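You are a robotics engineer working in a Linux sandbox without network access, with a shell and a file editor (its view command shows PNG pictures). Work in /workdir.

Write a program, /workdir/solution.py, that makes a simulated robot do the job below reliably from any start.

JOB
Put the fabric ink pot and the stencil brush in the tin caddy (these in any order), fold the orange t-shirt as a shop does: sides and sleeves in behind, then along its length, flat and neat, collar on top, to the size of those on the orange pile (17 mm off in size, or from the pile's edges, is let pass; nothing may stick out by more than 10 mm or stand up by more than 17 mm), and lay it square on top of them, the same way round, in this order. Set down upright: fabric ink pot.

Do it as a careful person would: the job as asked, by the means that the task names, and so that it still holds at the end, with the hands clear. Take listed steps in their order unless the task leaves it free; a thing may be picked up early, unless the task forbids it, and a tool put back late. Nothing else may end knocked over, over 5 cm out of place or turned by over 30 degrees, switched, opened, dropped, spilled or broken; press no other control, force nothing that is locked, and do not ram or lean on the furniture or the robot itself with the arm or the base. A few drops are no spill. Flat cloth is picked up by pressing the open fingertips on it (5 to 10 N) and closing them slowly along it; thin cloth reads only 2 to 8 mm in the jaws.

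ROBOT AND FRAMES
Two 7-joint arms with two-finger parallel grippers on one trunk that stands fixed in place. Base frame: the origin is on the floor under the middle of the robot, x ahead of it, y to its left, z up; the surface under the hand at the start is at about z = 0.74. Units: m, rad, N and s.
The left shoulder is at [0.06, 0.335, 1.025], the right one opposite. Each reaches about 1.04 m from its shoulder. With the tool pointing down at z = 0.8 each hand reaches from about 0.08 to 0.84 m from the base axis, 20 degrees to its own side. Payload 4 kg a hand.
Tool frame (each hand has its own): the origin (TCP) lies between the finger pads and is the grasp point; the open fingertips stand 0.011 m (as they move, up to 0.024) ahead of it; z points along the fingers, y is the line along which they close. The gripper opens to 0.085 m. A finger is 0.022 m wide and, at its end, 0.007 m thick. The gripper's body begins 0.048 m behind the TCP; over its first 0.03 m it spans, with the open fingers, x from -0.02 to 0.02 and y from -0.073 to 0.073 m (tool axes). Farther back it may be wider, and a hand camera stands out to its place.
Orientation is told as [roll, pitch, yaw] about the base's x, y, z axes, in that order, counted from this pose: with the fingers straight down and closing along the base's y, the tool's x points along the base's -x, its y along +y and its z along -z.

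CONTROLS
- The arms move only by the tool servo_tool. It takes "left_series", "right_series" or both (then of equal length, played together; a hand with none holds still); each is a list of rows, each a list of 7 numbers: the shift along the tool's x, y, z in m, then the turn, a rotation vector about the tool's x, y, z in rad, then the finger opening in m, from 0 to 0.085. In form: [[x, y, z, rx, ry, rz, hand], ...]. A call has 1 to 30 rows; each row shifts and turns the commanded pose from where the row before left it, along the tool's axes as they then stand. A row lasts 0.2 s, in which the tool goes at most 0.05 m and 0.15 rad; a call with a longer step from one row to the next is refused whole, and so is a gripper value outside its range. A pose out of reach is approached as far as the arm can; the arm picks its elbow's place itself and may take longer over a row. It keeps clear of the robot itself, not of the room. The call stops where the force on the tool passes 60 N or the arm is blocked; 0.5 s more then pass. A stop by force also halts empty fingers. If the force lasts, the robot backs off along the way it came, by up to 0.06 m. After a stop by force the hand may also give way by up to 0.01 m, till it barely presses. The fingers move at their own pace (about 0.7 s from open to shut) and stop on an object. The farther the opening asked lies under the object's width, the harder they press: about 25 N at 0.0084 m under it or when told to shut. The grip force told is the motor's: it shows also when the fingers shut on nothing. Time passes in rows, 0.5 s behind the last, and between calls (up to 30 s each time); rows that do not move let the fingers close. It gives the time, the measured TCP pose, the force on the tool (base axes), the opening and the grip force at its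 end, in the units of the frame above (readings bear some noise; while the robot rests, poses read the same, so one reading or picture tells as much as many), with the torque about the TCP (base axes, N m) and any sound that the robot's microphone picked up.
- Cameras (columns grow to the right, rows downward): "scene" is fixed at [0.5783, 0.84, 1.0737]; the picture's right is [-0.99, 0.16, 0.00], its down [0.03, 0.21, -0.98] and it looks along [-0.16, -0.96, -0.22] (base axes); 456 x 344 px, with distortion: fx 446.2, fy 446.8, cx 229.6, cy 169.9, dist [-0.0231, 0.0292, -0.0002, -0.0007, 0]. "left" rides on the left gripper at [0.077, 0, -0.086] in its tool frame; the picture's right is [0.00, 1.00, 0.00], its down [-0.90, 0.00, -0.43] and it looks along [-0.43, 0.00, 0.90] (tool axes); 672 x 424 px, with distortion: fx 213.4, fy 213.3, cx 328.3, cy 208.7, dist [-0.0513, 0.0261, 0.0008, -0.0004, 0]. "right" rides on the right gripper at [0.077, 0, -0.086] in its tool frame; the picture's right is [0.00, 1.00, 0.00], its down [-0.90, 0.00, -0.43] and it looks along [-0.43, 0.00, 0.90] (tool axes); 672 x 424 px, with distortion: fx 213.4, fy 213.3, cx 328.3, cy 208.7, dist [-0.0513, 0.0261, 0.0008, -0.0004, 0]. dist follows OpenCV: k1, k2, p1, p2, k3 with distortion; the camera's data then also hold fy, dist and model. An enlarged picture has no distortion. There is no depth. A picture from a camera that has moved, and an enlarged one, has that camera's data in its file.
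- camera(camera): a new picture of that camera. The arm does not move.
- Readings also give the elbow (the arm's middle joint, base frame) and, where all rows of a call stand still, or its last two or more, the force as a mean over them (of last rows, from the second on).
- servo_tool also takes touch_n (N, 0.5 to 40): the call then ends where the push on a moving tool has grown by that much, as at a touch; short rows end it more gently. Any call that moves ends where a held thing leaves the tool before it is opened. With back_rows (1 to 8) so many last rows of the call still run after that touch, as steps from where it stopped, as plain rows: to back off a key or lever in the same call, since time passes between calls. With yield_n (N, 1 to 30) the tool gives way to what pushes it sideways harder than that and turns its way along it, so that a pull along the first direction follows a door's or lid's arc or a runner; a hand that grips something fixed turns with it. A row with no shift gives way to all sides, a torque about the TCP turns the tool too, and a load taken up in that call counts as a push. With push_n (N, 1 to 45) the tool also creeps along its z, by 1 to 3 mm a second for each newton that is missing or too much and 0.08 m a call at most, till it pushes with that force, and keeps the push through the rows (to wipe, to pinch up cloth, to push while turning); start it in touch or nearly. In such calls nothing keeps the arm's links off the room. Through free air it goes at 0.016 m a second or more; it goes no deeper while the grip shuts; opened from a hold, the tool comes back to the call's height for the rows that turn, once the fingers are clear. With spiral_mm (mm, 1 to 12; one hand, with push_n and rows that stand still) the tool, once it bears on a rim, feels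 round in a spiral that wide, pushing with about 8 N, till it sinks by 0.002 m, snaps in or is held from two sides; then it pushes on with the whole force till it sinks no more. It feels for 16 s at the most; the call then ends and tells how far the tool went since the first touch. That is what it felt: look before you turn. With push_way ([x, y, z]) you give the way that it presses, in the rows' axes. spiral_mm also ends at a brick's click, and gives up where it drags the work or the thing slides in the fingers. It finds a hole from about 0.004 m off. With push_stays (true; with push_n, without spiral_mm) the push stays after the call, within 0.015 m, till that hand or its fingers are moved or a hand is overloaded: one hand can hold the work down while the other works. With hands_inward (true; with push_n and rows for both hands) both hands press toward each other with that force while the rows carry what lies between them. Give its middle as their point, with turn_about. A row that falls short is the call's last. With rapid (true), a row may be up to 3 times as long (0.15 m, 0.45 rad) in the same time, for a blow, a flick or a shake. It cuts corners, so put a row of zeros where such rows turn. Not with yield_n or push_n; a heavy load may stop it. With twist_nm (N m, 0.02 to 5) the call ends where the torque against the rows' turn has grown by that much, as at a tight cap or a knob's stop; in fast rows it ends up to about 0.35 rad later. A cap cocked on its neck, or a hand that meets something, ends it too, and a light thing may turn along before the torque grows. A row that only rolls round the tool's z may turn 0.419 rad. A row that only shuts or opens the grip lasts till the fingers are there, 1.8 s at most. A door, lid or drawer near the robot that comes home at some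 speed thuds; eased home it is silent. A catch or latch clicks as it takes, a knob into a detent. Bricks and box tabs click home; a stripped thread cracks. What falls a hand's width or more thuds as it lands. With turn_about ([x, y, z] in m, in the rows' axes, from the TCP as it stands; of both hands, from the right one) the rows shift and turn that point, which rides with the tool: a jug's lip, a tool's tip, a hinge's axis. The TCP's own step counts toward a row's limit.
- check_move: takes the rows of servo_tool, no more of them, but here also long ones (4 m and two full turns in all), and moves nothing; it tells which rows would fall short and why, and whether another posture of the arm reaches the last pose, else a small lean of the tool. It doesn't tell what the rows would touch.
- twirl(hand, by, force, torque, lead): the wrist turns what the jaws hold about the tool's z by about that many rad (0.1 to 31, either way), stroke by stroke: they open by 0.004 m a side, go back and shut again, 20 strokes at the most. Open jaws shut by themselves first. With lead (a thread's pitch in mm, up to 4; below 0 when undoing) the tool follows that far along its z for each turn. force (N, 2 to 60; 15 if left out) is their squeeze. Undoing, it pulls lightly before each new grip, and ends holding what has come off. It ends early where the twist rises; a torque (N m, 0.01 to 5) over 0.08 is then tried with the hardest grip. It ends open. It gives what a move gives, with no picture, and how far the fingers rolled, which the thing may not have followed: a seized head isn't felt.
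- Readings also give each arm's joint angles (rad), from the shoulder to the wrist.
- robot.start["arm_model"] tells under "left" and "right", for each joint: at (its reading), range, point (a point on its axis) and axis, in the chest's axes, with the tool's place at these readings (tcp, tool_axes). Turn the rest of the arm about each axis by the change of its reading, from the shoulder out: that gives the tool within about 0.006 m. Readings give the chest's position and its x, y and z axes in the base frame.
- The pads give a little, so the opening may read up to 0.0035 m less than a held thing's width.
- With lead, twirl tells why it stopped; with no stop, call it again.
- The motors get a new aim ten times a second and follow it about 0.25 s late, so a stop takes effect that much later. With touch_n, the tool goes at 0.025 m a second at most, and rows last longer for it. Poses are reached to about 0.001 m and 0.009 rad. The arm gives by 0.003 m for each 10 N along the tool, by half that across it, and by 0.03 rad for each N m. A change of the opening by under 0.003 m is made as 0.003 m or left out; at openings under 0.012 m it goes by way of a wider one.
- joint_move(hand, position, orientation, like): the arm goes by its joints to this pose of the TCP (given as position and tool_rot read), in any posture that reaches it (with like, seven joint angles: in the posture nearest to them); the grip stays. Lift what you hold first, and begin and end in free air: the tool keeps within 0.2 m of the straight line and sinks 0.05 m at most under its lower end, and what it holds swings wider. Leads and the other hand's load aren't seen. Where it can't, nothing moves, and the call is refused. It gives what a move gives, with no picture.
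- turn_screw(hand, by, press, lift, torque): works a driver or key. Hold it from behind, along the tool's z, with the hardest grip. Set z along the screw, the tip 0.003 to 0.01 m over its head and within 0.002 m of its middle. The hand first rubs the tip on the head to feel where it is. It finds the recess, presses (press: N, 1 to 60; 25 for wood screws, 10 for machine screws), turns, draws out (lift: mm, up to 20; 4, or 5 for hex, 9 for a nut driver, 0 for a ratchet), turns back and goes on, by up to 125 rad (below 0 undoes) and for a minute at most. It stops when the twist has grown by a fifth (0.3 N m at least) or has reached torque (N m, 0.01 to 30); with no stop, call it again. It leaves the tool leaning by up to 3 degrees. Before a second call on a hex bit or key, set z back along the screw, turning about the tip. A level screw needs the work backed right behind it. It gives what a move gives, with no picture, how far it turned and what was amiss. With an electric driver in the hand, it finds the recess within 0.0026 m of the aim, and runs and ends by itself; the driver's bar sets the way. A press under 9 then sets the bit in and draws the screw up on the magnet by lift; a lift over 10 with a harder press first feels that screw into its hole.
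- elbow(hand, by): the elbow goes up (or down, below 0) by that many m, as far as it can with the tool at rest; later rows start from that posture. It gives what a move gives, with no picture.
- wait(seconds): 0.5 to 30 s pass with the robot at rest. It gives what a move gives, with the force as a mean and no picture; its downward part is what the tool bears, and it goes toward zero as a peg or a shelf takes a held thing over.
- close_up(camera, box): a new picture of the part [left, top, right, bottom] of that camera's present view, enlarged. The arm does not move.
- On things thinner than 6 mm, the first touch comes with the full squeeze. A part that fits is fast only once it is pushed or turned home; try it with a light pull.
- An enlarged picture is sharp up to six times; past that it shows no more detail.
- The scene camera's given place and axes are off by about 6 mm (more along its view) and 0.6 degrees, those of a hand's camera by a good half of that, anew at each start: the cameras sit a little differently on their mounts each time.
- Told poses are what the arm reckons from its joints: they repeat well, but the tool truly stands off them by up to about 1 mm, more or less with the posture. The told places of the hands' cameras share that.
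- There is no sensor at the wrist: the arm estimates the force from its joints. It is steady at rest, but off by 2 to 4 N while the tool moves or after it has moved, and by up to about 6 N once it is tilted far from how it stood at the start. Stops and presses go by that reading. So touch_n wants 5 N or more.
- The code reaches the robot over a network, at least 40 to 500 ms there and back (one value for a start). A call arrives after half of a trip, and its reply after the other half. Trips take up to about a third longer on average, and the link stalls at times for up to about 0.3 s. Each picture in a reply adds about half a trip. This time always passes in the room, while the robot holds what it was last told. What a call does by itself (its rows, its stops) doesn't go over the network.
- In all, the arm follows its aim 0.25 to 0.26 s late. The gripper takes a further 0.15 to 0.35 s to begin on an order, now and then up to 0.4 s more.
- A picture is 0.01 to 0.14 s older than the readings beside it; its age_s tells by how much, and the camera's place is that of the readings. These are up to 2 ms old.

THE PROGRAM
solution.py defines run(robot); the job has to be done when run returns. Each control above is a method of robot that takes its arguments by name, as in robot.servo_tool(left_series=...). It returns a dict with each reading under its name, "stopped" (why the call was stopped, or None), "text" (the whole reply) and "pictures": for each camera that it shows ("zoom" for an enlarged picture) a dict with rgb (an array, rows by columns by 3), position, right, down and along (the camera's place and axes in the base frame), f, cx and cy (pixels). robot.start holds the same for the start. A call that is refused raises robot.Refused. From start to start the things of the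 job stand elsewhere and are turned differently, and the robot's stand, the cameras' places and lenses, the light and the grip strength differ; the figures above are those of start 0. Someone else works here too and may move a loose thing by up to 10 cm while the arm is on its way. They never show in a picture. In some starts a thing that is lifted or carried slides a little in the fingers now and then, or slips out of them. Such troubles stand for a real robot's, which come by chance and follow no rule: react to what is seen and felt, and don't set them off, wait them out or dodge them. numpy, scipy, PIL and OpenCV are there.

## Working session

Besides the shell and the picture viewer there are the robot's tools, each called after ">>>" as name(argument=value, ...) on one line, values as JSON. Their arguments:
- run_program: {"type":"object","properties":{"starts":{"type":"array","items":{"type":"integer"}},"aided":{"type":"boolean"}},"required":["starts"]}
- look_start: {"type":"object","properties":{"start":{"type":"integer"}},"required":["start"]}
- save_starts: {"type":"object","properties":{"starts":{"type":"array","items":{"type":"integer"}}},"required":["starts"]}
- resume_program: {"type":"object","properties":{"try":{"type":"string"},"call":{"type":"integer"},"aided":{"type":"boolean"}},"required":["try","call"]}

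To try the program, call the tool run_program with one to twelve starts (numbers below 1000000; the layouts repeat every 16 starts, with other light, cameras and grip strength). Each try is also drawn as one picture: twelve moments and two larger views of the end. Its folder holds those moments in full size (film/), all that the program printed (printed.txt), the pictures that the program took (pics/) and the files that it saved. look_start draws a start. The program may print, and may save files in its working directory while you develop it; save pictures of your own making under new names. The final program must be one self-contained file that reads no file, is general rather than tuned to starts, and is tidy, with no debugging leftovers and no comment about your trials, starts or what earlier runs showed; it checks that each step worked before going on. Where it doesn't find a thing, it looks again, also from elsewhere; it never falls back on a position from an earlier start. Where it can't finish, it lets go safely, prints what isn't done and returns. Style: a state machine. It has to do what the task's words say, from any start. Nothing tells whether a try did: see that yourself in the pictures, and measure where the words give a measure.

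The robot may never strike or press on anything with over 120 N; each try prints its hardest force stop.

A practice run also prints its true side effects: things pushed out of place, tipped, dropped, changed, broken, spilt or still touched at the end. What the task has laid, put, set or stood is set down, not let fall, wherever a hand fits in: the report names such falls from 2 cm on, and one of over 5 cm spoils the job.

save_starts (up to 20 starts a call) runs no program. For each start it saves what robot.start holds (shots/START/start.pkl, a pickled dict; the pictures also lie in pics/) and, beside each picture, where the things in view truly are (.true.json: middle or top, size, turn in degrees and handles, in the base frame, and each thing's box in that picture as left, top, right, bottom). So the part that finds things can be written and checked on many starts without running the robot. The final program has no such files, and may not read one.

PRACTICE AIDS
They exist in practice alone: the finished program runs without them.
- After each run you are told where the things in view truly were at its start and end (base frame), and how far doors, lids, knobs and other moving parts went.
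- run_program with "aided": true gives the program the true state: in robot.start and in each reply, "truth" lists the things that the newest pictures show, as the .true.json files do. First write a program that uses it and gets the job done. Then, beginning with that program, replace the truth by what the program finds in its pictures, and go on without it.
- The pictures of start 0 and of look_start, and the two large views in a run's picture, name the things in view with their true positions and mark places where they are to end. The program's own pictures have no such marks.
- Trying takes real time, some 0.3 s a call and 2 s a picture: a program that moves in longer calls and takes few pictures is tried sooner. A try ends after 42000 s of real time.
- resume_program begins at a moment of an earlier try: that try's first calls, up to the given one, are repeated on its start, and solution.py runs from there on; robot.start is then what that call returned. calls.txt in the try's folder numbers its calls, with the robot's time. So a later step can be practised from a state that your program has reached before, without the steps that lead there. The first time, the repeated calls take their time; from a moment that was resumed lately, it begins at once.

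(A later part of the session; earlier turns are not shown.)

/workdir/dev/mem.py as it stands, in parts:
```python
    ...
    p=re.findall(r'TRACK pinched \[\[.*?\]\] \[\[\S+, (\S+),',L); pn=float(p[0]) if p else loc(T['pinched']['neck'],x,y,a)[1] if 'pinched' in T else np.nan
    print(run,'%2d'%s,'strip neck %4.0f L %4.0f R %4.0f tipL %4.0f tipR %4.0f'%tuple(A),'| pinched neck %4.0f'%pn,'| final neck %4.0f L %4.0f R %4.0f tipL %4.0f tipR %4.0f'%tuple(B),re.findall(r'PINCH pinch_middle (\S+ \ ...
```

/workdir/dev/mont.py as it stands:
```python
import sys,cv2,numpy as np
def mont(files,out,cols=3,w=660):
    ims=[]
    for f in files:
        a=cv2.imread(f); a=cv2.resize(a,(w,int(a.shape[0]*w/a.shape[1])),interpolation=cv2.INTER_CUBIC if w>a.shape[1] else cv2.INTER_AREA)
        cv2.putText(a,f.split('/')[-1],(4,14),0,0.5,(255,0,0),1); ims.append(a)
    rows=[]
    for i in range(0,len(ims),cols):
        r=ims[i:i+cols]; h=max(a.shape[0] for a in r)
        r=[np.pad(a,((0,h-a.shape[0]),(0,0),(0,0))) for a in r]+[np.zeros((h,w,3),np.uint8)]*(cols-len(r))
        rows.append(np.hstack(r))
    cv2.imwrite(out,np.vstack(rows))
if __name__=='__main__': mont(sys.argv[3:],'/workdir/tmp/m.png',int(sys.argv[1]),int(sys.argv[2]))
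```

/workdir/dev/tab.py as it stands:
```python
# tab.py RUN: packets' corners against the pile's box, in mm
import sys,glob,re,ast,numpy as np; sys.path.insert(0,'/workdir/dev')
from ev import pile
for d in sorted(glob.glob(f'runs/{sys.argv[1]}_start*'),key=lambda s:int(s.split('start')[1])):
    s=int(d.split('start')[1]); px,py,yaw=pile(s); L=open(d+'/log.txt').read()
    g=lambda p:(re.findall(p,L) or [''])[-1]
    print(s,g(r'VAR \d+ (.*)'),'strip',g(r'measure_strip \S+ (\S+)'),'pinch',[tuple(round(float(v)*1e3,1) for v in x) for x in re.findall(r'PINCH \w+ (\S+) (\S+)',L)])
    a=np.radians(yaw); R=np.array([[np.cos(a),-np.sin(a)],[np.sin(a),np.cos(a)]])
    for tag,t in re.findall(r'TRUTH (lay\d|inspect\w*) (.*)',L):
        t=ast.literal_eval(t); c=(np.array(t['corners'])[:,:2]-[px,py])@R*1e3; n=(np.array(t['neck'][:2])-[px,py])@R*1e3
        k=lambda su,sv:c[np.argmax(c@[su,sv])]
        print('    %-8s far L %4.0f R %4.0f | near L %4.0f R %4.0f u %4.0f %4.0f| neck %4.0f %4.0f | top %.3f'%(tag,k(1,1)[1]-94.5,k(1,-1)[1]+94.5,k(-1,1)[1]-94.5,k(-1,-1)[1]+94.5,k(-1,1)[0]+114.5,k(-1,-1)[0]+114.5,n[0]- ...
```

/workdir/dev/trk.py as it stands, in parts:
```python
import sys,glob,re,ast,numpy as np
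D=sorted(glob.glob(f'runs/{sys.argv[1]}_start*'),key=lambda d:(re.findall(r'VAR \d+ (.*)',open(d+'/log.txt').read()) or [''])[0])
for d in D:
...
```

```bash
cd /workdir && python3 dev/tab.py 026 && python3 dev/mem.py 026 | cut -c1-170 && python3 dev/ev.py 026 0
```

```text
0 ('hop', 0.047, -0.052, 0.01) strip 0.4373x0.1812 pinch [(4.0, 5.8), (4.7, 4.0), (6.8, 7.6)]
    inspect  far L    2 R   -6 | near L   -4 R    2 u    9    1| neck   -9   -3 | top 0.817
1 ('hop', 0.047, -0.052, 0.01) strip 0.4317x0.1810 pinch [(4.8, 4.8), (4.4, 4.1), (6.1, 8.5)]
    inspect  far L  -11 R   -9 | near L   -4 R    5 u    7   -2| neck  -16  -16 | top 0.813
2 ('hop', 0.047, -0.052, 0.01) strip 0.4387x0.1801 pinch [(5.3, 3.6), (4.8, 4.4), (6.8, 8.8)]
    inspect  far L  -19 R  -15 | near L   -7 R   13 u    9   -9| neck  -12  -13 | top 0.821
3 ('tent', 0.037, -0.045, 0.0) strip 0.4353x0.1817 pinch [(4.8, 4.5), (4.5, 4.8), (7.7, 7.7)]
    inspect  far L  -10 R   -6 | near L  -15 R    4 u    9    5| neck   -9   -2 | top 0.817
4 ('tent', 0.037, -0.045, 0.0) strip 0.4377x0.1748 pinch [(4.0, 3.5), (5.3, 4.8), (7.3, 9.7)]
    inspect  far L   12 R   -1 | near L  -10 R   10 u   15    2| neck    0   -9 | top 0.820
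5 ('hop', 0.037, -0.045, 0.0) strip 0.4370x0.1806 pinch [(4.0, 4.4), (4.0, 4.0), (6.0, 6.4)]
    inspect  far L   21 R   -5 | near L   -5 R    5 u    5    9| neck   -4    9 | top 0.818
6 ('hop', 0.037, -0.045, 0.0) strip 0.4375x0.1825 pinch [(3.6, 3.6), (4.4, 4.0), (6.8, 6.8)]
    inspect  far L   27 R    4 | near L  -13 R   -1 u    6   21| neck   -3   -2 | top 0.826
7 ('tent', 0.037, -0.045, 0.0) strip 0.4352x0.1774 pinch [(3.6, 5.2), (3.9, 4.7), (8.1, 7.5)]
    inspect  far L   15 R   -0 | near L   -9 R    5 u   -1   16| neck   -1   24 | top 0.819
9 ('hop', 0.037, -0.045, 0.0) strip 0.4245x0.1800 pinch [(4.5, 4.5), (4.5, 2.9), (8.3, 4.8)]
    inspect  far L   12 R    9 | near L  -12 R    1 u   -0   -4| neck  -27   10 | top 0.830
10 ('tent', 0.037, -0.045, 0.0) strip 0.4396x0.1855 pinch [(2.9, 4.3), (4.3, 4.0), (5.6, 7.2)]
    inspect  far L  -17 R  -16 | near L  -11 R   10 u   15   -8| neck  -15  -21 | top 0.824
11 ('hop', 0.037, -0.045, 0.0) strip 0.4355x0.1831 pinch [(4.8, 3.6), (4.0, 5.6), (6.8, 6.8)]
    inspect  far L    1 R    4 | near L   -8 R    4 u   11   11| neck   -4   -3 | top 0.820
13 ('hop', 0.047, -0.052, 0.01) strip 0.4337x0.1806 pinch [(5.5, 5.5), (4.3, 5.1), (5.9, 7.4)]
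    inspect  far L   -5 R    5 | near L  -15 R    1 u    6    2| neck  -10   -9 | top 0.818
026  0 strip neck    7 L   80 R  -77 tipL  -57 tipR   47 | pinched neck  nan | final neck   -3 L   99 R  -98 tipL  -19 tipR   38 0.0068 0.0076 1 ('hop', 0.047, -0.052, 0.
026  1 strip neck    0 L   89 R  -88 tipL  -61 tipR   57 | pinched neck  nan | final neck  -16 L   99 R  -88 tipL  -17 tipR   57 0.0061 0.0085 1 ('hop', 0.047, -0.052, 0.
026  2 strip neck    2 L   72 R  -81 tipL  -59 tipR   62 | pinched neck  nan | final neck  -13 L   88 R  -97 tipL  -12 tipR   53 0.0068 0.0088 1 ('hop', 0.047, -0.052, 0.
026  3 strip neck   10 L   77 R  -98 tipL  -68 tipR   42 | pinched neck  nan | final neck   -2 L   86 R  -99 tipL  -20 tipR   39 0.0077 0.0077 1 ('tent', 0.037, -0.045, 0
026  4 strip neck   -3 L   89 R  -75 tipL  -63 tipR   55 | pinched neck  nan | final neck   -9 L  115 R  -87 tipL   -7 tipR   54 0.0073 0.0097 1 ('tent', 0.037, -0.045, 0
026  5 strip neck   13 L   79 R -100 tipL  -74 tipR   40 | pinched neck  nan | final neck    9 L  106 R -109 tipL  -17 tipR   16 0.006 0.0064 1 ('hop', 0.037, -0.045, 0.0
026  6 strip neck   -3 L   89 R  -76 tipL  -42 tipR   53 | pinched neck  nan | final neck   -2 L  124 R  -89 tipL   12 tipR   45 0.0068 0.0068 3 ('hop', 0.037, -0.045, 0.
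026  7 strip neck   10 L   77 R  -99 tipL  -73 tipR   44 | pinched neck  nan | final neck   24 L   85 R -119 tipL  -33 tipR   -0 0.0081 0.0075 1 ('tent', 0.037, -0.045, 0
026  9 strip neck    4 L   55 R  -90 tipL  -65 tipR   52 | pinched neck  nan | final neck   10 L   96 R  -96 tipL  -36 tipR   18 0.0083 0.0048 1 ('hop', 0.037, -0.045, 0.
026 10 strip neck    5 L   81 R  -87 tipL  -58 tipR   44 | pinched neck  nan | final neck  -21 L   98 R  -90 tipL    7 tipR   45 0.0056 0.0072 1 ('tent', 0.037, -0.045, 0
026 11 strip neck   -2 L   89 R  -84 tipL  -56 tipR   63 | pinched neck  nan | final neck   -3 L   98 R  -88 tipL  -27 tipR   54 0.0068 0.0068 1 ('hop', 0.037, -0.045, 0.
026 13 strip neck    2 L   78 R  -77 tipL  -66 tipR   59 | pinched neck  nan | final neck   -9 L   98 R  -81 tipL   -6 tipR   53 0.0059 0.0074 1 ('hop', 0.047, -0.052, 0.
```

View /workdir/tmp/m.png

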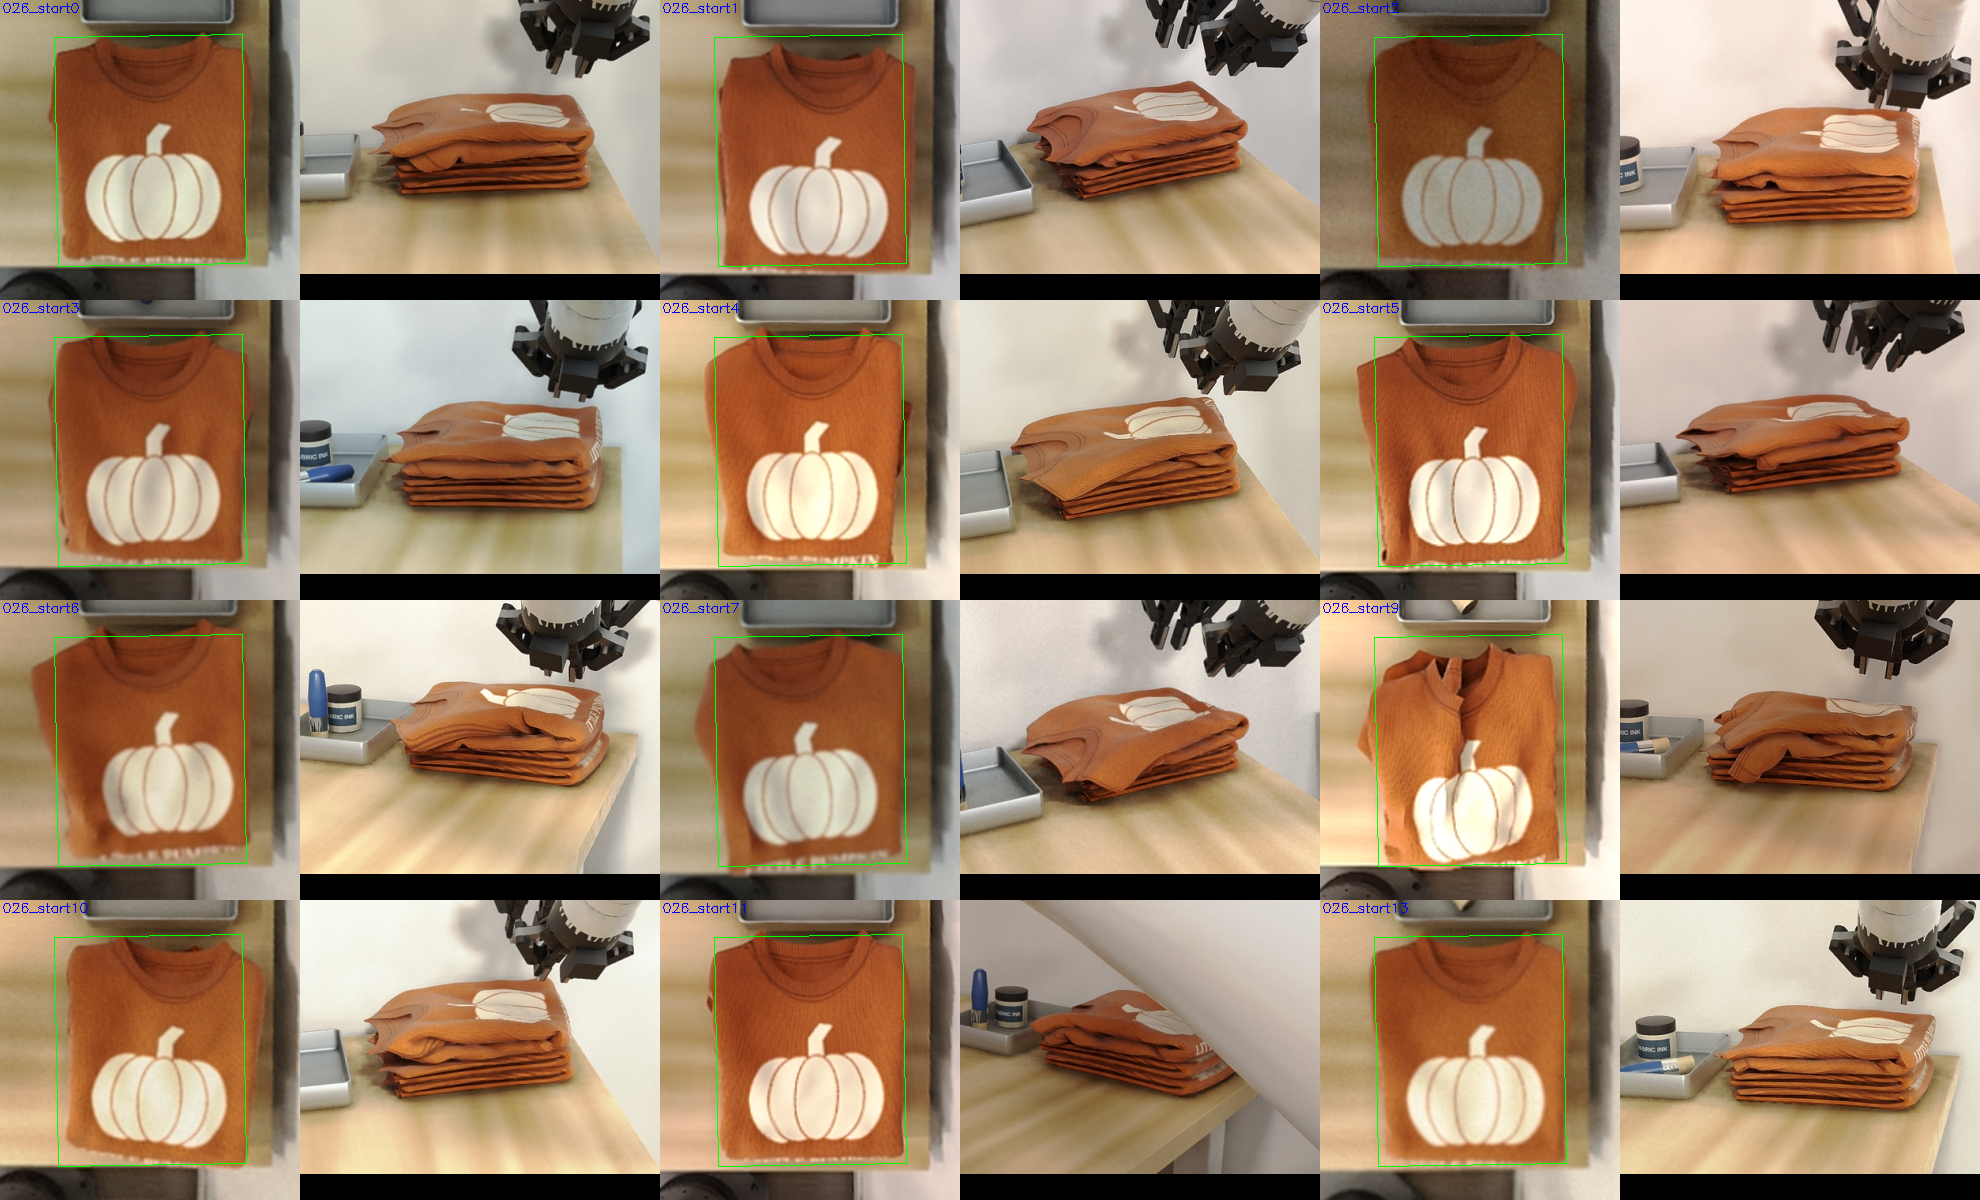

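```bash
cd /workdir
for s in 0 1 2 13 5 6 9 11; do echo $s; grep -h "TRACK" runs/026_start$s/log.txt | cut -c1-220; done; python3 dev/mont.py 4 480 $(for s in 0 1 2 13; do ls runs/026_start$s/pics/*left.png | tail -1; ls runs/026_start$s/pics/*right.png | tail -2 | head -1; done)
```

```text
0
    TRACK climbed [[113, 50, 42], [95, -72, 36], [74, 45, 61], [51, -54, 62]] [[139, -6, 21]] [[125, -86, 17], [133, 82, 23], [-9, 91, 145], [-12, -87, 139]] 0.925
    TRACK laid [[84, 86, 46], [70, -53, 48], [45, 37, 65], [36, -19, 53]] [[106, -1, 43]] [[96, -99, 53], [101, 98, 56], [-98, 91, 62], [-102, -85, 77]] 0.829
    TRACK released [[84, 86, 46], [70, -54, 47], [45, 37, 64], [37, -20, 53]] [[106, -1, 43]] [[97, -99, 52], [101, 98, 55], [-103, 92, 71], [-113, -87, 59]] 0.818
1
    TRACK climbed [[108, 51, 45], [96, -56, 48], [57, 52, 65], [49, -56, 58]] [[133, -15, 32]] [[113, -102, 34], [130, 82, 35], [-11, 94, 140], [-15, -88, 118]] 0.927
    TRACK laid [[79, 50, 46], [80, -49, 50], [32, 41, 66], [41, -33, 63]] [[99, -16, 43]] [[87, -105, 52], [102, 83, 53], [-98, 91, 69], [-101, -86, 74]] 0.826
    TRACK released [[80, 50, 46], [80, -50, 49], [33, 41, 66], [42, -33, 63]] [[99, -16, 43]] [[102, 82, 53], [-104, 93, 61], [-115, -88, 57], [88, -105, 51]] 0.814
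2
    TRACK climbed [[104, 45, 46], [81, -59, 44], [64, 45, 59], [34, -51, 57]] [[128, -28, 41]] [[132, -82, 29], [126, 62, 51], [-7, 90, 146], [-5, -99, 117]] 0.93
    TRACK laid [[84, 55, 49], [65, -46, 43], [43, 40, 69], [36, -24, 49]] [[102, -13, 43]] [[82, -109, 44], [95, 76, 60], [-98, 87, 66], [-96, -88, 61]] 0.831
    TRACK released [[85, 55, 49], [65, -46, 43], [44, 41, 69], [36, -24, 49]] [[102, -13, 43]] [[96, 76, 59], [-105, 89, 58], [-120, -80, 64], [82, -109, 43]] 0.821
13
    TRACK climbed [[115, 55, 39], [113, -54, 45], [68, 53, 65], [65, -39, 54]] [[137, -11, 21]] [[134, -89, 29], [141, 69, 30], [-11, 90, 151], [-6, -90, 148]] 0.929
    TRACK laid [[94, 71, 48], [76, -42, 48], [42, 46, 59], [39, -13, 57]] [[106, -8, 43]] [[101, -89, 50], [100, 90, 60], [-95, 88, 66], [-96, -90, 63]] 0.826
    TRACK released [[94, 72, 47], [76, -42, 48], [42, 46, 58], [40, -13, 57]] [[106, -8, 43]] [[101, -89, 49], [100, 90, 58], [-98, 89, 61], [-110, -88, 68]] 0.819
5
    TRACK climbed [[112, 61, 42], [117, -44, 42], [79, 51, 60], [69, -42, 63]] [[134, 9, 17]] [[135, -88, 29], [137, 96, 33], [-9, 91, 137], [-7, -88, 161]] 0.928
    TRACK laid [[82, 92, 49], [85, -69, 47], [59, 27, 51], [42, -6, 52]] [[110, 11, 43]] [[97, -98, 47], [87, 118, 59], [-97, 86, 81], [-103, -83, 63]] 0.832
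    TRACK released [[83, 92, 49], [85, -69, 46], [59, 27, 50], [43, -6, 52]] [[110, 11, 43]] [[97, -98, 45], [88, 118, 56], [-108, 90, 68], [-104, -87, 56]] 0.82
6
    TRACK climbed [[103, 91, 46], [111, -54, 43], [69, 62, 59], [78, -20, 49]] [[133, 0, 16]] [[147, -72, 28], [121, 99, 54], [-18, 79, 147], [-10, -82, 149]] 0.925
    TRACK laid [[66, 102, 33], [75, -35, 52], [49, 44, 57], [50, 11, 46]] [[111, -2, 43]] [[110, -90, 57], [78, 122, 57], [-102, 80, 71], [-92, -92, 64]] 0.827
    TRACK released [[66, 101, 31], [75, -35, 50], [50, 44, 57], [51, 11, 45]] [[111, -1, 43]] [[112, -91, 55], [78, 122, 50], [-108, 84, 64], [-95, -93, 61]] 0.828
9
    TRACK climbed [[90, 116, 52], [80, -6, 46], [55, 65, 61], [50, -48, 57]] [[127, 11, 24]] [[132, -74, 36], [74, 134, 54], [-18, 85, 117], [-7, -93, 157]] 0.928
    TRACK laid [[60, 110, 22], [54, -14, 47], [51, 30, 59], [27, -24, 52]] [[89, 10, 56]] [[94, -83, 58], [60, 110, 22], [-98, 82, 80], [-109, -85, 70]] 0.831
    TRACK released [[59, 109, 18], [54, -14, 47], [52, 30, 59], [27, -24, 52]] [[88, 12, 53]] [[94, -84, 56], [59, 109, 18], [-110, 84, 73], [-118, -92, 49]] 0.83
11
    TRACK climbed [[119, 55, 39], [116, -41, 43], [76, 54, 66], [67, -47, 64]] [[133, -12, 17]] [[133, -97, 36], [136, 78, 27], [-6, 84, 151], [-7, -89, 148]] 0.923
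    TRACK laid [[90, 76, 46], [83, -43, 51], [39, 52, 58], [34, -28, 48]] [[111, -3, 43]] [[100, -90, 53], [100, 96, 60], [-94, 86, 76], [-97, -87, 64]] 0.823
    TRACK released [[90, 75, 46], [84, -43, 50], [40, 52, 58], [34, -29, 48]] [[111, -3, 43]] [[102, -91, 52], [100, 96, 57], [-100, 87, 71], [-102, -86, 67]] 0.821
```

View /workdir/tmp/m.png

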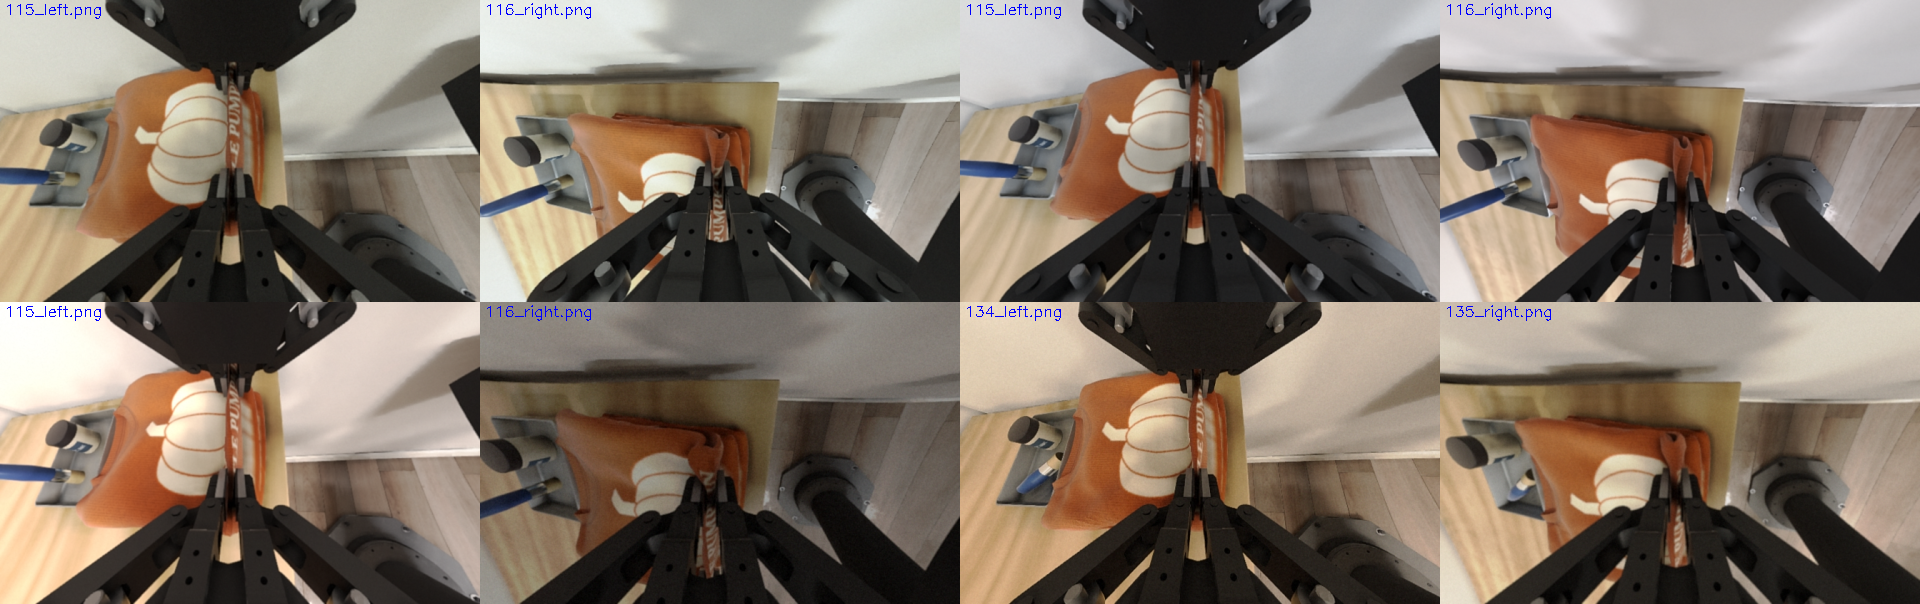

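```bash
cd /workdir && for s in 0 1 2 3 4 5 6 7 9 10 11 13; do echo -n "$s "; for r in 024 025 026; do grep -h "= measure_shirt" runs/${r}_start$s/log.txt | cut -c21-56 | tr '\n' ' '; done; echo; done; sed -n '/STATE pinch_first_side/,$p' runs/026_start3/log.txt | cut -c1-210 | head -120
```

```text
0 (0.6394,-0.0075,-0.0) 0.4416x0.3250  (0.6399,-0.0075,0.1) 0.4423x0.3252 t (0.6397,-0.0072,0.0) 0.4415x0.3249 t 
1 (0.6385,-0.0053,0.4) 0.4398x0.3241 t (0.6380,-0.0054,0.2) 0.4398x0.3238 t (0.6380,-0.0052,0.4) 0.4401x0.3238 t 
2 (0.6388,-0.0050,-0.0) 0.4432x0.3281  (0.6388,-0.0047,-0.0) 0.4433x0.3284  (0.6390,-0.0050,0.0) 0.4437x0.3282 t 
3 (0.6397,-0.0057,0.1) 0.4404x0.3251 t (0.6391,-0.0057,0.2) 0.4399x0.3245 t (0.6389,-0.0061,0.1) 0.4398x0.3244 t 
4 (0.6379,-0.0067,0.1) 0.4424x0.3256 t (0.6387,-0.0063,-0.0) 0.4414x0.3265  (0.6382,-0.0066,0.0) 0.4416x0.3262 t 
5 (0.6403,-0.0567,0.3) 0.4419x0.3260 t (0.6407,-0.0569,0.0) 0.4426x0.3261 t (0.6405,-0.0571,0.0) 0.4426x0.3261 t 
6 (0.6397,-0.0051,0.2) 0.4407x0.3247 t (0.6397,-0.0054,0.1) 0.4415x0.3251 t (0.6396,-0.0050,0.2) 0.4412x0.3249 t 
7 (0.6378,-0.0078,-0.3) 0.4392x0.3236  (0.6380,-0.0081,-0.2) 0.4382x0.3234  (0.6384,-0.0075,-0.1) 0.4388x0.3238  
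9 (0.6379,-0.0064,0.0) 0.4421x0.3267 t (0.6379,-0.0067,0.1) 0.4421x0.3271 t (0.6376,-0.0065,0.1) 0.4419x0.3268 t 
10 (0.6385,-0.0573,-0.1) 0.4431x0.3286  (0.6382,-0.0579,0.1) 0.4443x0.3285 t (0.6382,-0.0575,0.2) 0.4443x0.3284 t 
11 (0.6394,-0.0057,0.1) 0.4419x0.3265 t (0.6395,-0.0052,0.1) 0.4418x0.3266 t (0.6393,-0.0059,0.3) 0.4426x0.3268 t 
13 (0.6868,-0.0062,-0.3) 0.4413x0.3266  (0.6864,-0.0062,-0.2) 0.4401x0.3265  (0.6871,-0.0058,-0.0) 0.4406x0.3268  
STATE pinch_first_side call=74 real=195
  [75] t=158.4 joint_move   
       r [ 0.4782 -0.0633  1.1871] F [0.1, -0.3, -0.4] w 0.0851 el [ 0.16 -0.26  1.43] q [ 0.7  0.3  0.1  1.1  0.1  1.5 -0.6]
  [76] t=159.7 servo_tool   
       r [ 0.4798 -0.0626  1.1869] F [0.2, -0.5, -0.4] w 0.0851 el [ 0.16 -0.25  1.43] q [ 0.7  0.3  0.1  1.1  0.1  1.6 -0.6]
  [77] t=159.7 camera right  
    = measure_shirt (0.6389,-0.0061,0.1) 0.4398x0.3244 top 0.745
  [78] t=162.9 joint_move   
       r [ 0.5998 -0.3703  1.1204] F [0.6, 2.1, 0.0] w 0.0851 el [ 0.29 -0.35  1.38] q [-0.1  0.6  0.   0.8 -0.   1.7  0.1]
  [79] t=169.7 joint_move   
       l [0.8093 0.0816 0.8748] F [-1.6, -0.2, -0.5] w 0.036 el [0.42 0.26 1.22] q [ 0.2  1.1 -0.5  0.8  0.7  1.   2.5]
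  [80] t=174.0 joint_move   
       r [0.44   0.0898 0.8739] F [-0.7, -0.1, 0.5] w 0.0851 el [ 0.24 -0.13  1.35] q [ 0.9  0.7 -0.1  1.4  0.2  0.9 -1.1]
  [81] t=175.8 servo_tool   
       l [0.8085 0.0813 0.7717] F [0.3, -1.8, 0.1] w 0.04 el [0.44 0.25 1.18] q [ 0.2  1.2 -0.5  0.9  0.8  0.8  2.4]
       r [0.4407 0.0895 0.7712] F [-0.2, 0.4, 1.6] w 0.0403 el [ 0.26 -0.09  1.3 ] q [ 0.9  0.8 -0.   1.5  0.3  0.7 -1.1]
  [82] t=183.6 servo_tool  {'push_n': 7} 
       l [0.8161 0.0813 0.7676] F [-3.2, -1.3, 7.3] w 0.0048 el [0.45 0.25 1.17] q [ 0.2  1.2 -0.5  0.8  0.8  0.8  2.4]
       r [0.4432 0.0906 0.7677] F [0.4, 0.4, 5.9] w 0.0045 el [ 0.27 -0.09  1.3 ] q [ 0.9  0.9 -0.   1.5  0.3  0.7 -1.1]
    PINCH pinch_first_side 0.0048 0.0045
STATE fold_first_side call=82 real=605
  [83] t=190.4 servo_tool   
       l [0.824  0.2774 1.1009] F [-1.4, -0.8, -1.4] w 0.0045 el [0.32 0.31 1.36] q [ 0.1  0.7 -0.2  1.   0.6  0.9  1. ]
       r [ 0.8234 -0.0913  1.1029] F [-1.0, 1.2, 1.8] w 0.004 el [ 0.35 -0.25  1.32] q [ 0.3  0.8 -0.3  0.8  0.6  1.   0.9]
  [84] t=191.4 servo_tool   
       l [0.8237 0.2774 1.1011] F [-1.4, -1.0, -1.6] w 0.0045 el [0.32 0.31 1.36] q [ 0.1  0.7 -0.2  1.   0.6  0.9  1. ]
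       r [ 0.8232 -0.0913  1.1033] F [-0.9, 1.3, 1.9] w 0.004 el [ 0.35 -0.25  1.32] q [ 0.3  0.8 -0.3  0.8  0.6  1.   0.9]
  [85] t=196.6 servo_tool   
       l [0.434  0.2782 0.7818] F [-0.8, -1.4, 1.4] w 0.0045 el [0.28 0.27 1.38] q [ 0.3  0.6 -0.   2.2  0.8  0.3  0.5]
       r [ 0.4346 -0.0915  0.7801] F [0.1, 1.1, 1.3] w 0.004 el [ 0.3  -0.23  1.36] q [ 0.4  0.7 -0.3  2.   0.7  0.4  0.3]
  [86] t=200.5 servo_tool   
       l [0.498  0.4484 1.0238] F [0.8, 0.0, -0.1] w 0.0851 el [0.2  0.39 1.42] q [-0.4  0.4 -0.3  1.5  0.3  1.3  1.5]
       r [ 0.499  -0.0526  0.9623] F [-0.7, 0.9, 1.2] w 0.0221 el [ 0.3  -0.28  1.37] q [ 0.2  0.6 -0.6  1.3  0.3  1.3  0.8]
STATE pinch_second_side call=86 real=1094
  [87] t=204.1 servo_tool   
       r [0.4614 0.0947 1.1098] F [-0.2, 0.4, 1.0] w 0.0851 el [ 0.22 -0.16  1.38] q [ 0.8  0.6 -0.2  0.9  0.3  1.6 -0.9]
  [88] t=204.1 camera right  
    TRUTH pinch_second_side {'corners': [[0.685, -0.112, 0.742], [0.761, 0.238, 0.744], [0.45, 0.324, 0.743], [0.425, -0.119, 0.743]], 'top_z': 0.763, 'own_corners': [[0.471, -0.123, 0.742], [0.685, -0.112, 0.7
  [89] t=209.2 servo_tool   
       l [0.6018 0.2867 0.8832] F [-1.2, 0.1, 0.1] w 0.0851 el [0.34 0.37 1.34] q [-0.1  0.7 -0.4  1.4  0.3  1.1  1.3]
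       r [ 0.6153 -0.0869  0.8815] F [0.1, -0.9, 0.0] w 0.0851 el [ 0.38 -0.27  1.29] q [ 0.2  0.9 -0.5  1.1  0.4  1.3  1. ]
  [90] t=211.1 servo_tool   
       l [0.6014 0.2875 0.7699] F [-1.8, -2.4, -0.6] w 0.0403 el [0.38 0.37 1.29] q [-0.1  0.9 -0.3  1.5  0.3  0.8  1.2]
       r [ 0.6163 -0.0865  0.7696] F [-0.6, 0.1, 0.3] w 0.04 el [ 0.41 -0.27  1.24] q [ 0.2  1.  -0.5  1.2  0.5  1.   0.9]
  [91] t=219.1 servo_tool  {'push_n': 7} 
       l [0.6029 0.2869 0.7661] F [-1.1, -2.7, 8.0] w 0.0045 el [0.38 0.37 1.29] q [-0.1  0.9 -0.3  1.5  0.3  0.8  1.2]
       r [ 0.6171 -0.0859  0.7666] F [-0.4, 0.8, 7.4] w 0.0048 el [ 0.41 -0.27  1.24] q [ 0.2  1.  -0.5  1.2  0.5  1.   0.9]
    PINCH pinch_second_side 0.0045 0.0048
STATE fold_second_side call=91 real=1393
  [92] t=225.2 servo_tool   
       l [0.599  0.2872 0.773 ] F [-1.5, -1.6, 1.4] w 0.004 el [0.41 0.37 1.25] q [-0.1  1.  -0.3  1.2  0.3  1.2  1.3]
       r [ 0.6151 -0.0877  0.7757] F [-0.4, 0.2, -0.2] w 0.0045 el [ 0.44 -0.25  1.19] q [ 0.2  1.2 -0.5  0.9  0.4  1.4  1.1]
  [93] t=229.6 servo_tool   
       l [0.4854 0.4531 1.0236] F [-0.8, -2.2, -0.9] w 0.0851 el [0.19 0.41 1.42] q [-0.6  0.4 -0.4  1.5  0.1  1.3  1.7]
       r [ 0.5256 -0.0512  0.9625] F [1.0, 0.2, -0.8] w 0.0224 el [ 0.32 -0.27  1.35] q [ 0.3  0.7 -0.5  1.2  0.3  1.3  0.8]
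STATE pinch_middle call=93 real=1621
  [94] t=233.3 servo_tool   
       r [0.4474 0.0969 0.9867] F [-0.4, 0.5, 0.6] w 0.0848 el [ 0.24 -0.15  1.36] q [ 0.8  0.6 -0.1  1.2  0.2  1.3 -0.9]
  [95] t=233.3 camera right  
    TRUTH pinch_middle {'corners': [[0.624, -0.111, 0.754], [0.609, 0.301, 0.747], [0.434, 0.3, 0.749], [0.431, -0.12, 0.742]], 'top_z': 0.766, 'own_corners': [[0.477, -0.122, 0.742], [0.561, -0.116, 0.741], [0
    = measure_strip (0.5251,0.1015,91.2) 0.4353x0.1817 top 0.745
  [96] t=237.2 servo_tool   
       l [0.4856 0.4529 1.0228] F [-1.5, 1.1, -0.6] w 0.0851 el [0.19 0.38 1.42] q [-0.3  0.3 -0.1  1.5  0.   1.3  0.2]
       r [ 0.5899 -0.0929  0.96  ] F [-0.1, -0.9, 1.3] w 0.0848 el [ 0.3  -0.24  1.36] q [ 0.4  0.7 -0.1  1.2  0.1  1.2 -0.5]
  [97] t=245.8 joint_move   
       l [0.4716 0.1541 0.9033] F [-0.2, -0.3, 0.3] w 0.0851 el [0.27 0.31 1.39] q [ 0.1  0.5 -0.8  2.4  1.9  1.  -2.5]
  [98] t=247.2 joint_move   
       r [ 0.572  -0.0937  0.903 ] F [0.0, -0.5, 1.5] w 0.0848 el [ 0.32 -0.27  1.35] q [ 0.3  0.7 -0.3  1.4  0.3  1.  -0.6]
  [99] t=250.4 servo_tool   
       l [0.472  0.0839 0.8739] F [-1.3, -2.1, -1.1] w 0.0688 el [0.32 0.25 1.35] q [ 0.3  0.7 -0.8  2.2  1.8  1.1 -2.5]
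       r [0.5683 0.0865 0.8736] F [1.5, 0.0, 1.6] w 0.0685 el [ 0.35 -0.14  1.27] q [ 0.6  1.  -0.3  0.9  0.3  1.2 -0.8]
  [100] t=252.3 servo_tool   
       l [0.4721 0.0845 0.7744] F [0.2, -0.2, -0.7] w 0.0688 el [0.38 0.19 1.26] q [ 0.4  1.  -0.7  2.3  2.1  1.3 -2.8]
       r [0.5691 0.0853 0.7739] F [-0.1, 0.5, 0.7] w 0.0685 el [ 0.37 -0.13  1.23] q [ 0.6  1.1 -0.3  1.   0.4  1.  -0.9]
  [101] t=261.3 servo_tool  {'push_n': 8} 
       l [0.4867 0.0841 0.7675] F [-2.4, -1.3, 8.9] w 0.0077 el [0.39 0.2  1.25] q [ 0.4  1.  -0.7  2.2  2.1  1.2 -2.8]
       r [0.5711 0.0868 0.769 ] F [-1.5, 0.2, 7.7] w 0.0077 el [ 0.37 -0.13  1.23] q [ 0.6  1.1 -0.3  1.   0.4  1.  -0.9]
    PINCH pinch_middle 0.0077 0.0077
STATE hang_over_pile call=101 real=2034
  [102] t=267.0 servo_tool   
       l [ 0.6455 -0.3076  1.0294] F [-0.8, -1.9, 0.3] w 0.0048 el [0.42 0.2  1.19] q [ 0.4  1.2 -1.3  0.9  1.3  0.8  0.5]
       r [ 0.6456 -0.4024  1.0346] F [0.4, 1.0, 2.1] w 0.0072 el [ 0.2  -0.34  1.42] q [-0.   0.3  0.1  1.6  0.   0.7 -1.5]
  [103] t=267.0 camera scene  
    TRACK hang [[-9, 73, 67], [11, -54, 90], [22, 39, 141], [-7, -29, 134]] [[31, -9, 73]] [[58, 72, 83], [-32, 78, 99], [-32, -78, 103], [45, -104, 95]] 1.038
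  [104] t=270.9 servo_tool   
       l [ 0.4394 -0.3114  0.8243] F [0.8, -2.4, -0.2] w 0.0048 el [0.43 0.19 1.17] q [ 0.4  1.2 -1.   1.5  2.   0.4 -0.7]
       r [ 0.4399 -0.4063  0.8234] F [0.3, 1.0, 0.8] w 0.0072 el [ 0.23 -0.35  1.41] q [-0.1  0.4  0.1  2.3  0.   0.1 -1.4]
  [105] t=270.9 camera left  
    TRACK laid [[94, 84, 51], [55, -54, 55], [44, 38, 62], [28, -20, 47]] [[106, -2, 43]] [[92, -99, 51], [103, 84, 64], [-98, 81, 69], [-101, -84, 73]] 0.826
  [106] t=270.9 camera right  
STATE release call=106 real=2408
  [107] t=274.2 servo_tool   
       l [ 0.4474 -0.2762  0.8771] F [-0.9, -2.3, 0.1] w 0.0195 el [0.43 0.24 1.21] q [ 0.3  1.1 -1.1  1.6  1.7  0.4 -0.5]
       r [ 0.4515 -0.4308  0.8786] F [-0.3, -1.3, 1.0] w 0.0195 el [ 0.21 -0.28  1.41] q [ 0.3  0.4  0.4  2.1  0.4  0.5 -1.9]
  [108] t=274.2 camera scene  
    TRACK released [[94, 85, 49], [56, -54, 54], [45, 39, 62], [28, -20, 47]] [[106, -1, 43]] [[93, -100, 49], [104, 85, 61], [-104, 83, 61], [-111, -86, 58]] 0.821
  [109] t=276.0 servo_tool   
       l [ 0.4472 -0.2754  0.8268] F [0.3, -1.3, 0.1] w 0.02 el [0.44 0.23 1.17] q [ 0.3  1.2 -1.1  1.6  1.9  0.4 -0.7]
       r [ 0.45   -0.4307  0.8281] F [-0.6, -0.5, 0.1] w 0.0195 el [ 0.26 -0.26  1.39] q [ 0.4  0.5  0.5  2.2  0.5  0.3 -2. ]
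  [110] t=277.1 servo_tool  {'push_n': 10} 
       l [ 0.4481 -0.282   0.8216] F [0.3, -1.8, 0.2] w 0.0195 el [0.44 0.23 1.16] q [ 0.3  1.2 -1.1  1.6  1.9  0.4 -0.7]
       r [ 0.4512 -0.4331  0.8224] F [-0.9, -0.5, 0.1] w 0.0195 el [ 0.27 -0.26  1.38] q [ 0.4  0.5  0.5  2.2  0.5  0.3 -2. ]
  [111] t=278.5 servo_tool   
       l [ 0.4479 -0.2753  0.8843] F [0.9, -0.9, 0.0] w 0.0195 el [0.42 0.24 1.22] q [ 0.3  1.1 -1.1  1.6  1.6  0.3 -0.4]
       r [ 0.4513 -0.4306  0.8852] F [-0.1, -1.3, -0.8] w 0.0195 el [ 0.21 -0.28  1.42] q [ 0.4  0.4  0.4  2.1  0.4  0.5 -1.9]
STATE inspect call=111 real=2571
  [112] t=278.5 close_up scene  
  [113] t=281.8 servo_tool   
       l [0.4818 0.0956 0.9848] F [-1.0, -1.2, -0.2] w 0.0848 el [0.36 0.52 1.25] q [-0.5  1.  -1.6  1.7  0.8  1.2  0.4]
       r [ 0.5349 -0.2932  1.007 ] F [-0.2, -0.5, 0.3] w 0.0851 el [ 0.23 -0.28  1.41] q [ 0.3  0.4  0.2  1.4  0.   1.3 -1.6]
  [114] t=285.4 servo_tool   
       r [ 0.4681 -0.362   1.0571] F [-0.9, 0.0, -0.1] w 0.0851 el [ 0.13 -0.34  1.44] q [-0.1  0.2  0.   1.6 -0.   1.2  0.1]
  [115] t=285.4 camera right  
    TRUTH inspect {'corners': [[0.632, -0.459, 0.789], [0.638, -0.274, 0.802], [0.429, -0.282, 0.792], [0.428, -0.452, 0.804]], 'top_z': 0.817, 'own_corners': [[0.628, -0.274, 0.789], [0.595, -0.414, 0.794], [0
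```

```bash
cd /workdir && cat > dev/wid.py <<'E'
# wid.py RUN: jaw widths and tip positions through the middle pinch and the carry
import sys,glob,re,numpy as np
for d in sorted(glob.glob(f'runs/{sys.argv[1]}_start*'),key=lambda d:(re.findall(r'VAR \d+ (.*)',open(d+'/log.txt').read()) or [''])[0]):
    L=open(d+'/log.txt').read()
    if 'STATE release' not in L: continue
    S=L[L.index('STATE pinch_middle'):L.index('STATE release')]
    rows={h:[(np.array(p.split(),float),float(w)) for p,w in re.findall(r'\n +'+h+r' \[(.*?)\] F .*? w (\S+)',S)] for h in 'lr'}
    o=[]
    for h in 'lr':
        i=next(k for k,(p,w) in enumerate(rows[h]) if w<0.012)
        o.append(h+' '+str(np.round((rows[h][i][0]-rows[h][i-1][0])*1e3,1))+' '+' '.join('%.1f'%(w*1e3) for p,w in rows[h][i:] if w<0.012))
    print(d[-7:],(re.findall(r'VAR \d+ (.*)',L) or [''])[0],' | '.join(o))
E
python3 dev/wid.py 026; python3 dev/wid.py 025; grep -h -A12 "push_n': 8" runs/026_start3/log.txt | head -3; sed -n 95,103p runs/026_start3/calls.txt | cut -c1-400
```

```text
_start9 ('hop', 0.037, -0.045, 0.0) l [14.1 -1.7 -5.6] 8.3 8.0 7.0 | r [ 3.1  0.8 -7. ] 4.8 4.5 4.5
_start6 ('hop', 0.037, -0.045, 0.0) l [10.9 -0.5 -6.5] 4.4 6.8 6.0 4.4 | r [ 2.   0.9 -6.1] 6.8 6.4 5.6
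_start5 ('hop', 0.037, -0.045, 0.0) l [13.9  0.3 -6.9] 6.0 5.2 4.4 | r [ 2.2  1.8 -5.9] 6.4 6.0 4.8
start11 ('hop', 0.037, -0.045, 0.0) l [13.1 -1.1 -7.2] 6.8 6.4 4.8 | r [ 3.6  0.9 -6.7] 6.8 6.4 6.0
_start0 ('hop', 0.047, -0.052, 0.01) l [11.3 -0.9 -6.7] 6.8 6.1 4.7 | r [ 4.   1.1 -5.7] 7.6 7.2 6.8
_start1 ('hop', 0.047, -0.052, 0.01) l [13.6 -0.8 -7.3] 6.1 5.1 4.8 | r [ 3.5  1.8 -4.2] 8.5 7.5 7.1
start13 ('hop', 0.047, -0.052, 0.01) l [13.  -0.3 -6.2] 5.9 4.3 3.9 | r [ 4.3  1.7 -4.5] 7.4 6.6 6.6
_start2 ('hop', 0.047, -0.052, 0.01) l [13.8 -0.8 -8. ] 6.8 6.5 6.5 | r [ 3.9  3.  -5.8] 8.8 8.3 8.0
_start3 ('tent', 0.037, -0.045, 0.0) l [14.6 -0.4 -6.9] 7.7 4.8 4.8 | r [ 2.   1.5 -4.9] 7.7 7.2 7.2
start10 ('tent', 0.037, -0.045, 0.0) l [ 9.9 -0.7 -6.4] 5.6 4.9 4.9 | r [ 3.3  2.1 -5.8] 7.2 6.8 6.8
_start4 ('tent', 0.037, -0.045, 0.0) l [11.8 -1.8 -6.7] 7.3 6.4 6.4 | r [ 3.   0.6 -6.3] 9.7 9.2 9.2
_start7 ('tent', 0.037, -0.045, 0.0) l [14.6 -1.1 -7.9] 8.1 6.8 6.8 | r [ 2.9  0.6 -6.2] 7.5 6.5 6.0
_start7 ('hop', 0.0, 0.222) l [11.1 -1.1 -5.8] 8.3 7.3 6.5 | r [ 4.6  2.  -6.3] 7.5 6.5 6.5
_start3 ('hop', 0.0, 0.222) l [10.9 -0.3 -6.7] 6.7 6.1 5.6 | r [ 4.5  1.5 -5.7] 7.2 6.7 6.1
_start2 ('hop', 0.35, 0.222) l [11.9  0.6 -7.1] 8.0 6.5 6.5 | r [ 5.7  2.2 -5.8] 8.0 7.7 6.8
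_start5 ('hop', 0.35, 0.222) l [12.5 -1.  -6.9] 6.8 6.0 4.8 | r [ 5.6  1.7 -6.3] 6.8 6.8 6.4
start10 ('light', 0.0, 0.195) l [10.1 -0.8 -6.6] 4.9 4.3 4.3 | r [ 4.   1.3 -5.9] 6.8 6.5 5.9
_start6 ('light', 0.0, 0.195) l [ 7.8 -0.2 -6.4] 6.0 4.8 4.4 | r [ 3.5  0.5 -4.9] 6.8 6.4 6.0
_start9 ('pivot', 0.0, 0.145) l [12.8  0.4 -6.7] 7.0 6.7 6.7 6.7 | r [ 4.4  1.9 -5.3] 7.7 7.0 6.7 6.7
_start4 ('pivot', 0.0, 0.145) l [11.4 -0.9 -7.1] 7.9 6.8 6.4 6.4 | r [ 4.   2.4 -6.4] 7.3 6.8 6.4 6.4
_start1 ('pivot', 0.0, 0.17) l [11.6 -1.2 -6.6] 6.8 6.5 6.5 6.5 | r [ 4.1  1.8 -4.1] 8.2 7.1 7.1 7.1
start13 ('pivot', 0.0, 0.17) l [11.9 -0.5 -6.4] 6.6 6.2 4.7 4.7 | r [ 5.2  1.3 -6.2] 8.2 7.0 7.0 7.0
start11 ('rapid', 0.0, 0.222) l [11.  -1.1 -6.8] 7.2 6.4 6.0 | r [ 5.3  0.9 -5.8] 8.0 7.2 6.8
_start0 ('rapid', 0.0, 0.222) l [ 9.7 -1.5 -6. ] 7.9 7.2 6.8 | r [ 4.6  2.3 -5.4] 6.8 6.8 6.5
  [101] t=261.3 servo_tool  {'push_n': 8} 
       l [0.4867 0.0841 0.7675] F [-2.4, -1.3, 8.9] w 0.0077 el [0.39 0.2  1.25] q [ 0.4  1.  -0.7  2.2  2.1  1.2 -2.8]
       r [0.5711 0.0868 0.769 ] F [-1.5, 0.2, 7.7] w 0.0077 el [ 0.37 -0.13  1.23] q [ 0.6  1.1 -0.3  1.   0.4  1.  -0.9]
95 233.4 s camera
96 237.2 s servo_tool
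97 245.8 s joint_move
98 247.2 s joint_move
99 250.4 s servo_tool
100 252.3 s servo_tool
101 261.3 s servo_tool
102 267.0 s servo_tool
103 267.2 s camera
```

```bash
cd /workdir && cat dev/strips.py && python3 dev/strips.py 026:3 026:5 026:7 026:0 026:4 026:6 026:1 026:9
```

```text
import sys,glob,re,cv2,numpy as np; sys.path.insert(0,'/workdir/dev')
from util import *
def pic_after(d,state,cam='right'):
    L=open(d+'/log.txt').read(); i=L.index('STATE '+state); n=len(re.findall(r'camera '+cam,L[:i]))
    return sorted(glob.glob(f'{d}/pics/*_{cam}.png'))[n+1]
T=[]
for a in sys.argv[1:]:
    r,s=a.split(':'); d=f'runs/{r}_start{s}'; oy=-0.05*(int(s)%16 in(5,10)); ox=0.05*(int(s)%16==13); col=[]
    for st,x1 in(('pinch_second_side',0.79),('pinch_middle',0.66)):
        col.append(ortho(loadpic(pic_after(d,st)),0.748,0.40+ox,x1+ox,-0.27+oy,0.2399+oy,0.00125))
    im=np.vstack([c[:,:408] for c in col]).copy(); cv2.putText(im,a,(2,14),0,0.5,(0,0,255),1); T.append(im[:520])
T=[np.pad(t,((0,520-t.shape[0]),(0,0),(0,0))) for t in T]; T+=[np.zeros_like(T[0])]*(-len(T)%4)
save('tmp/m.png',np.vstack([np.hstack(T[i:i+4]) for i in range(0,len(T),4)]))
```

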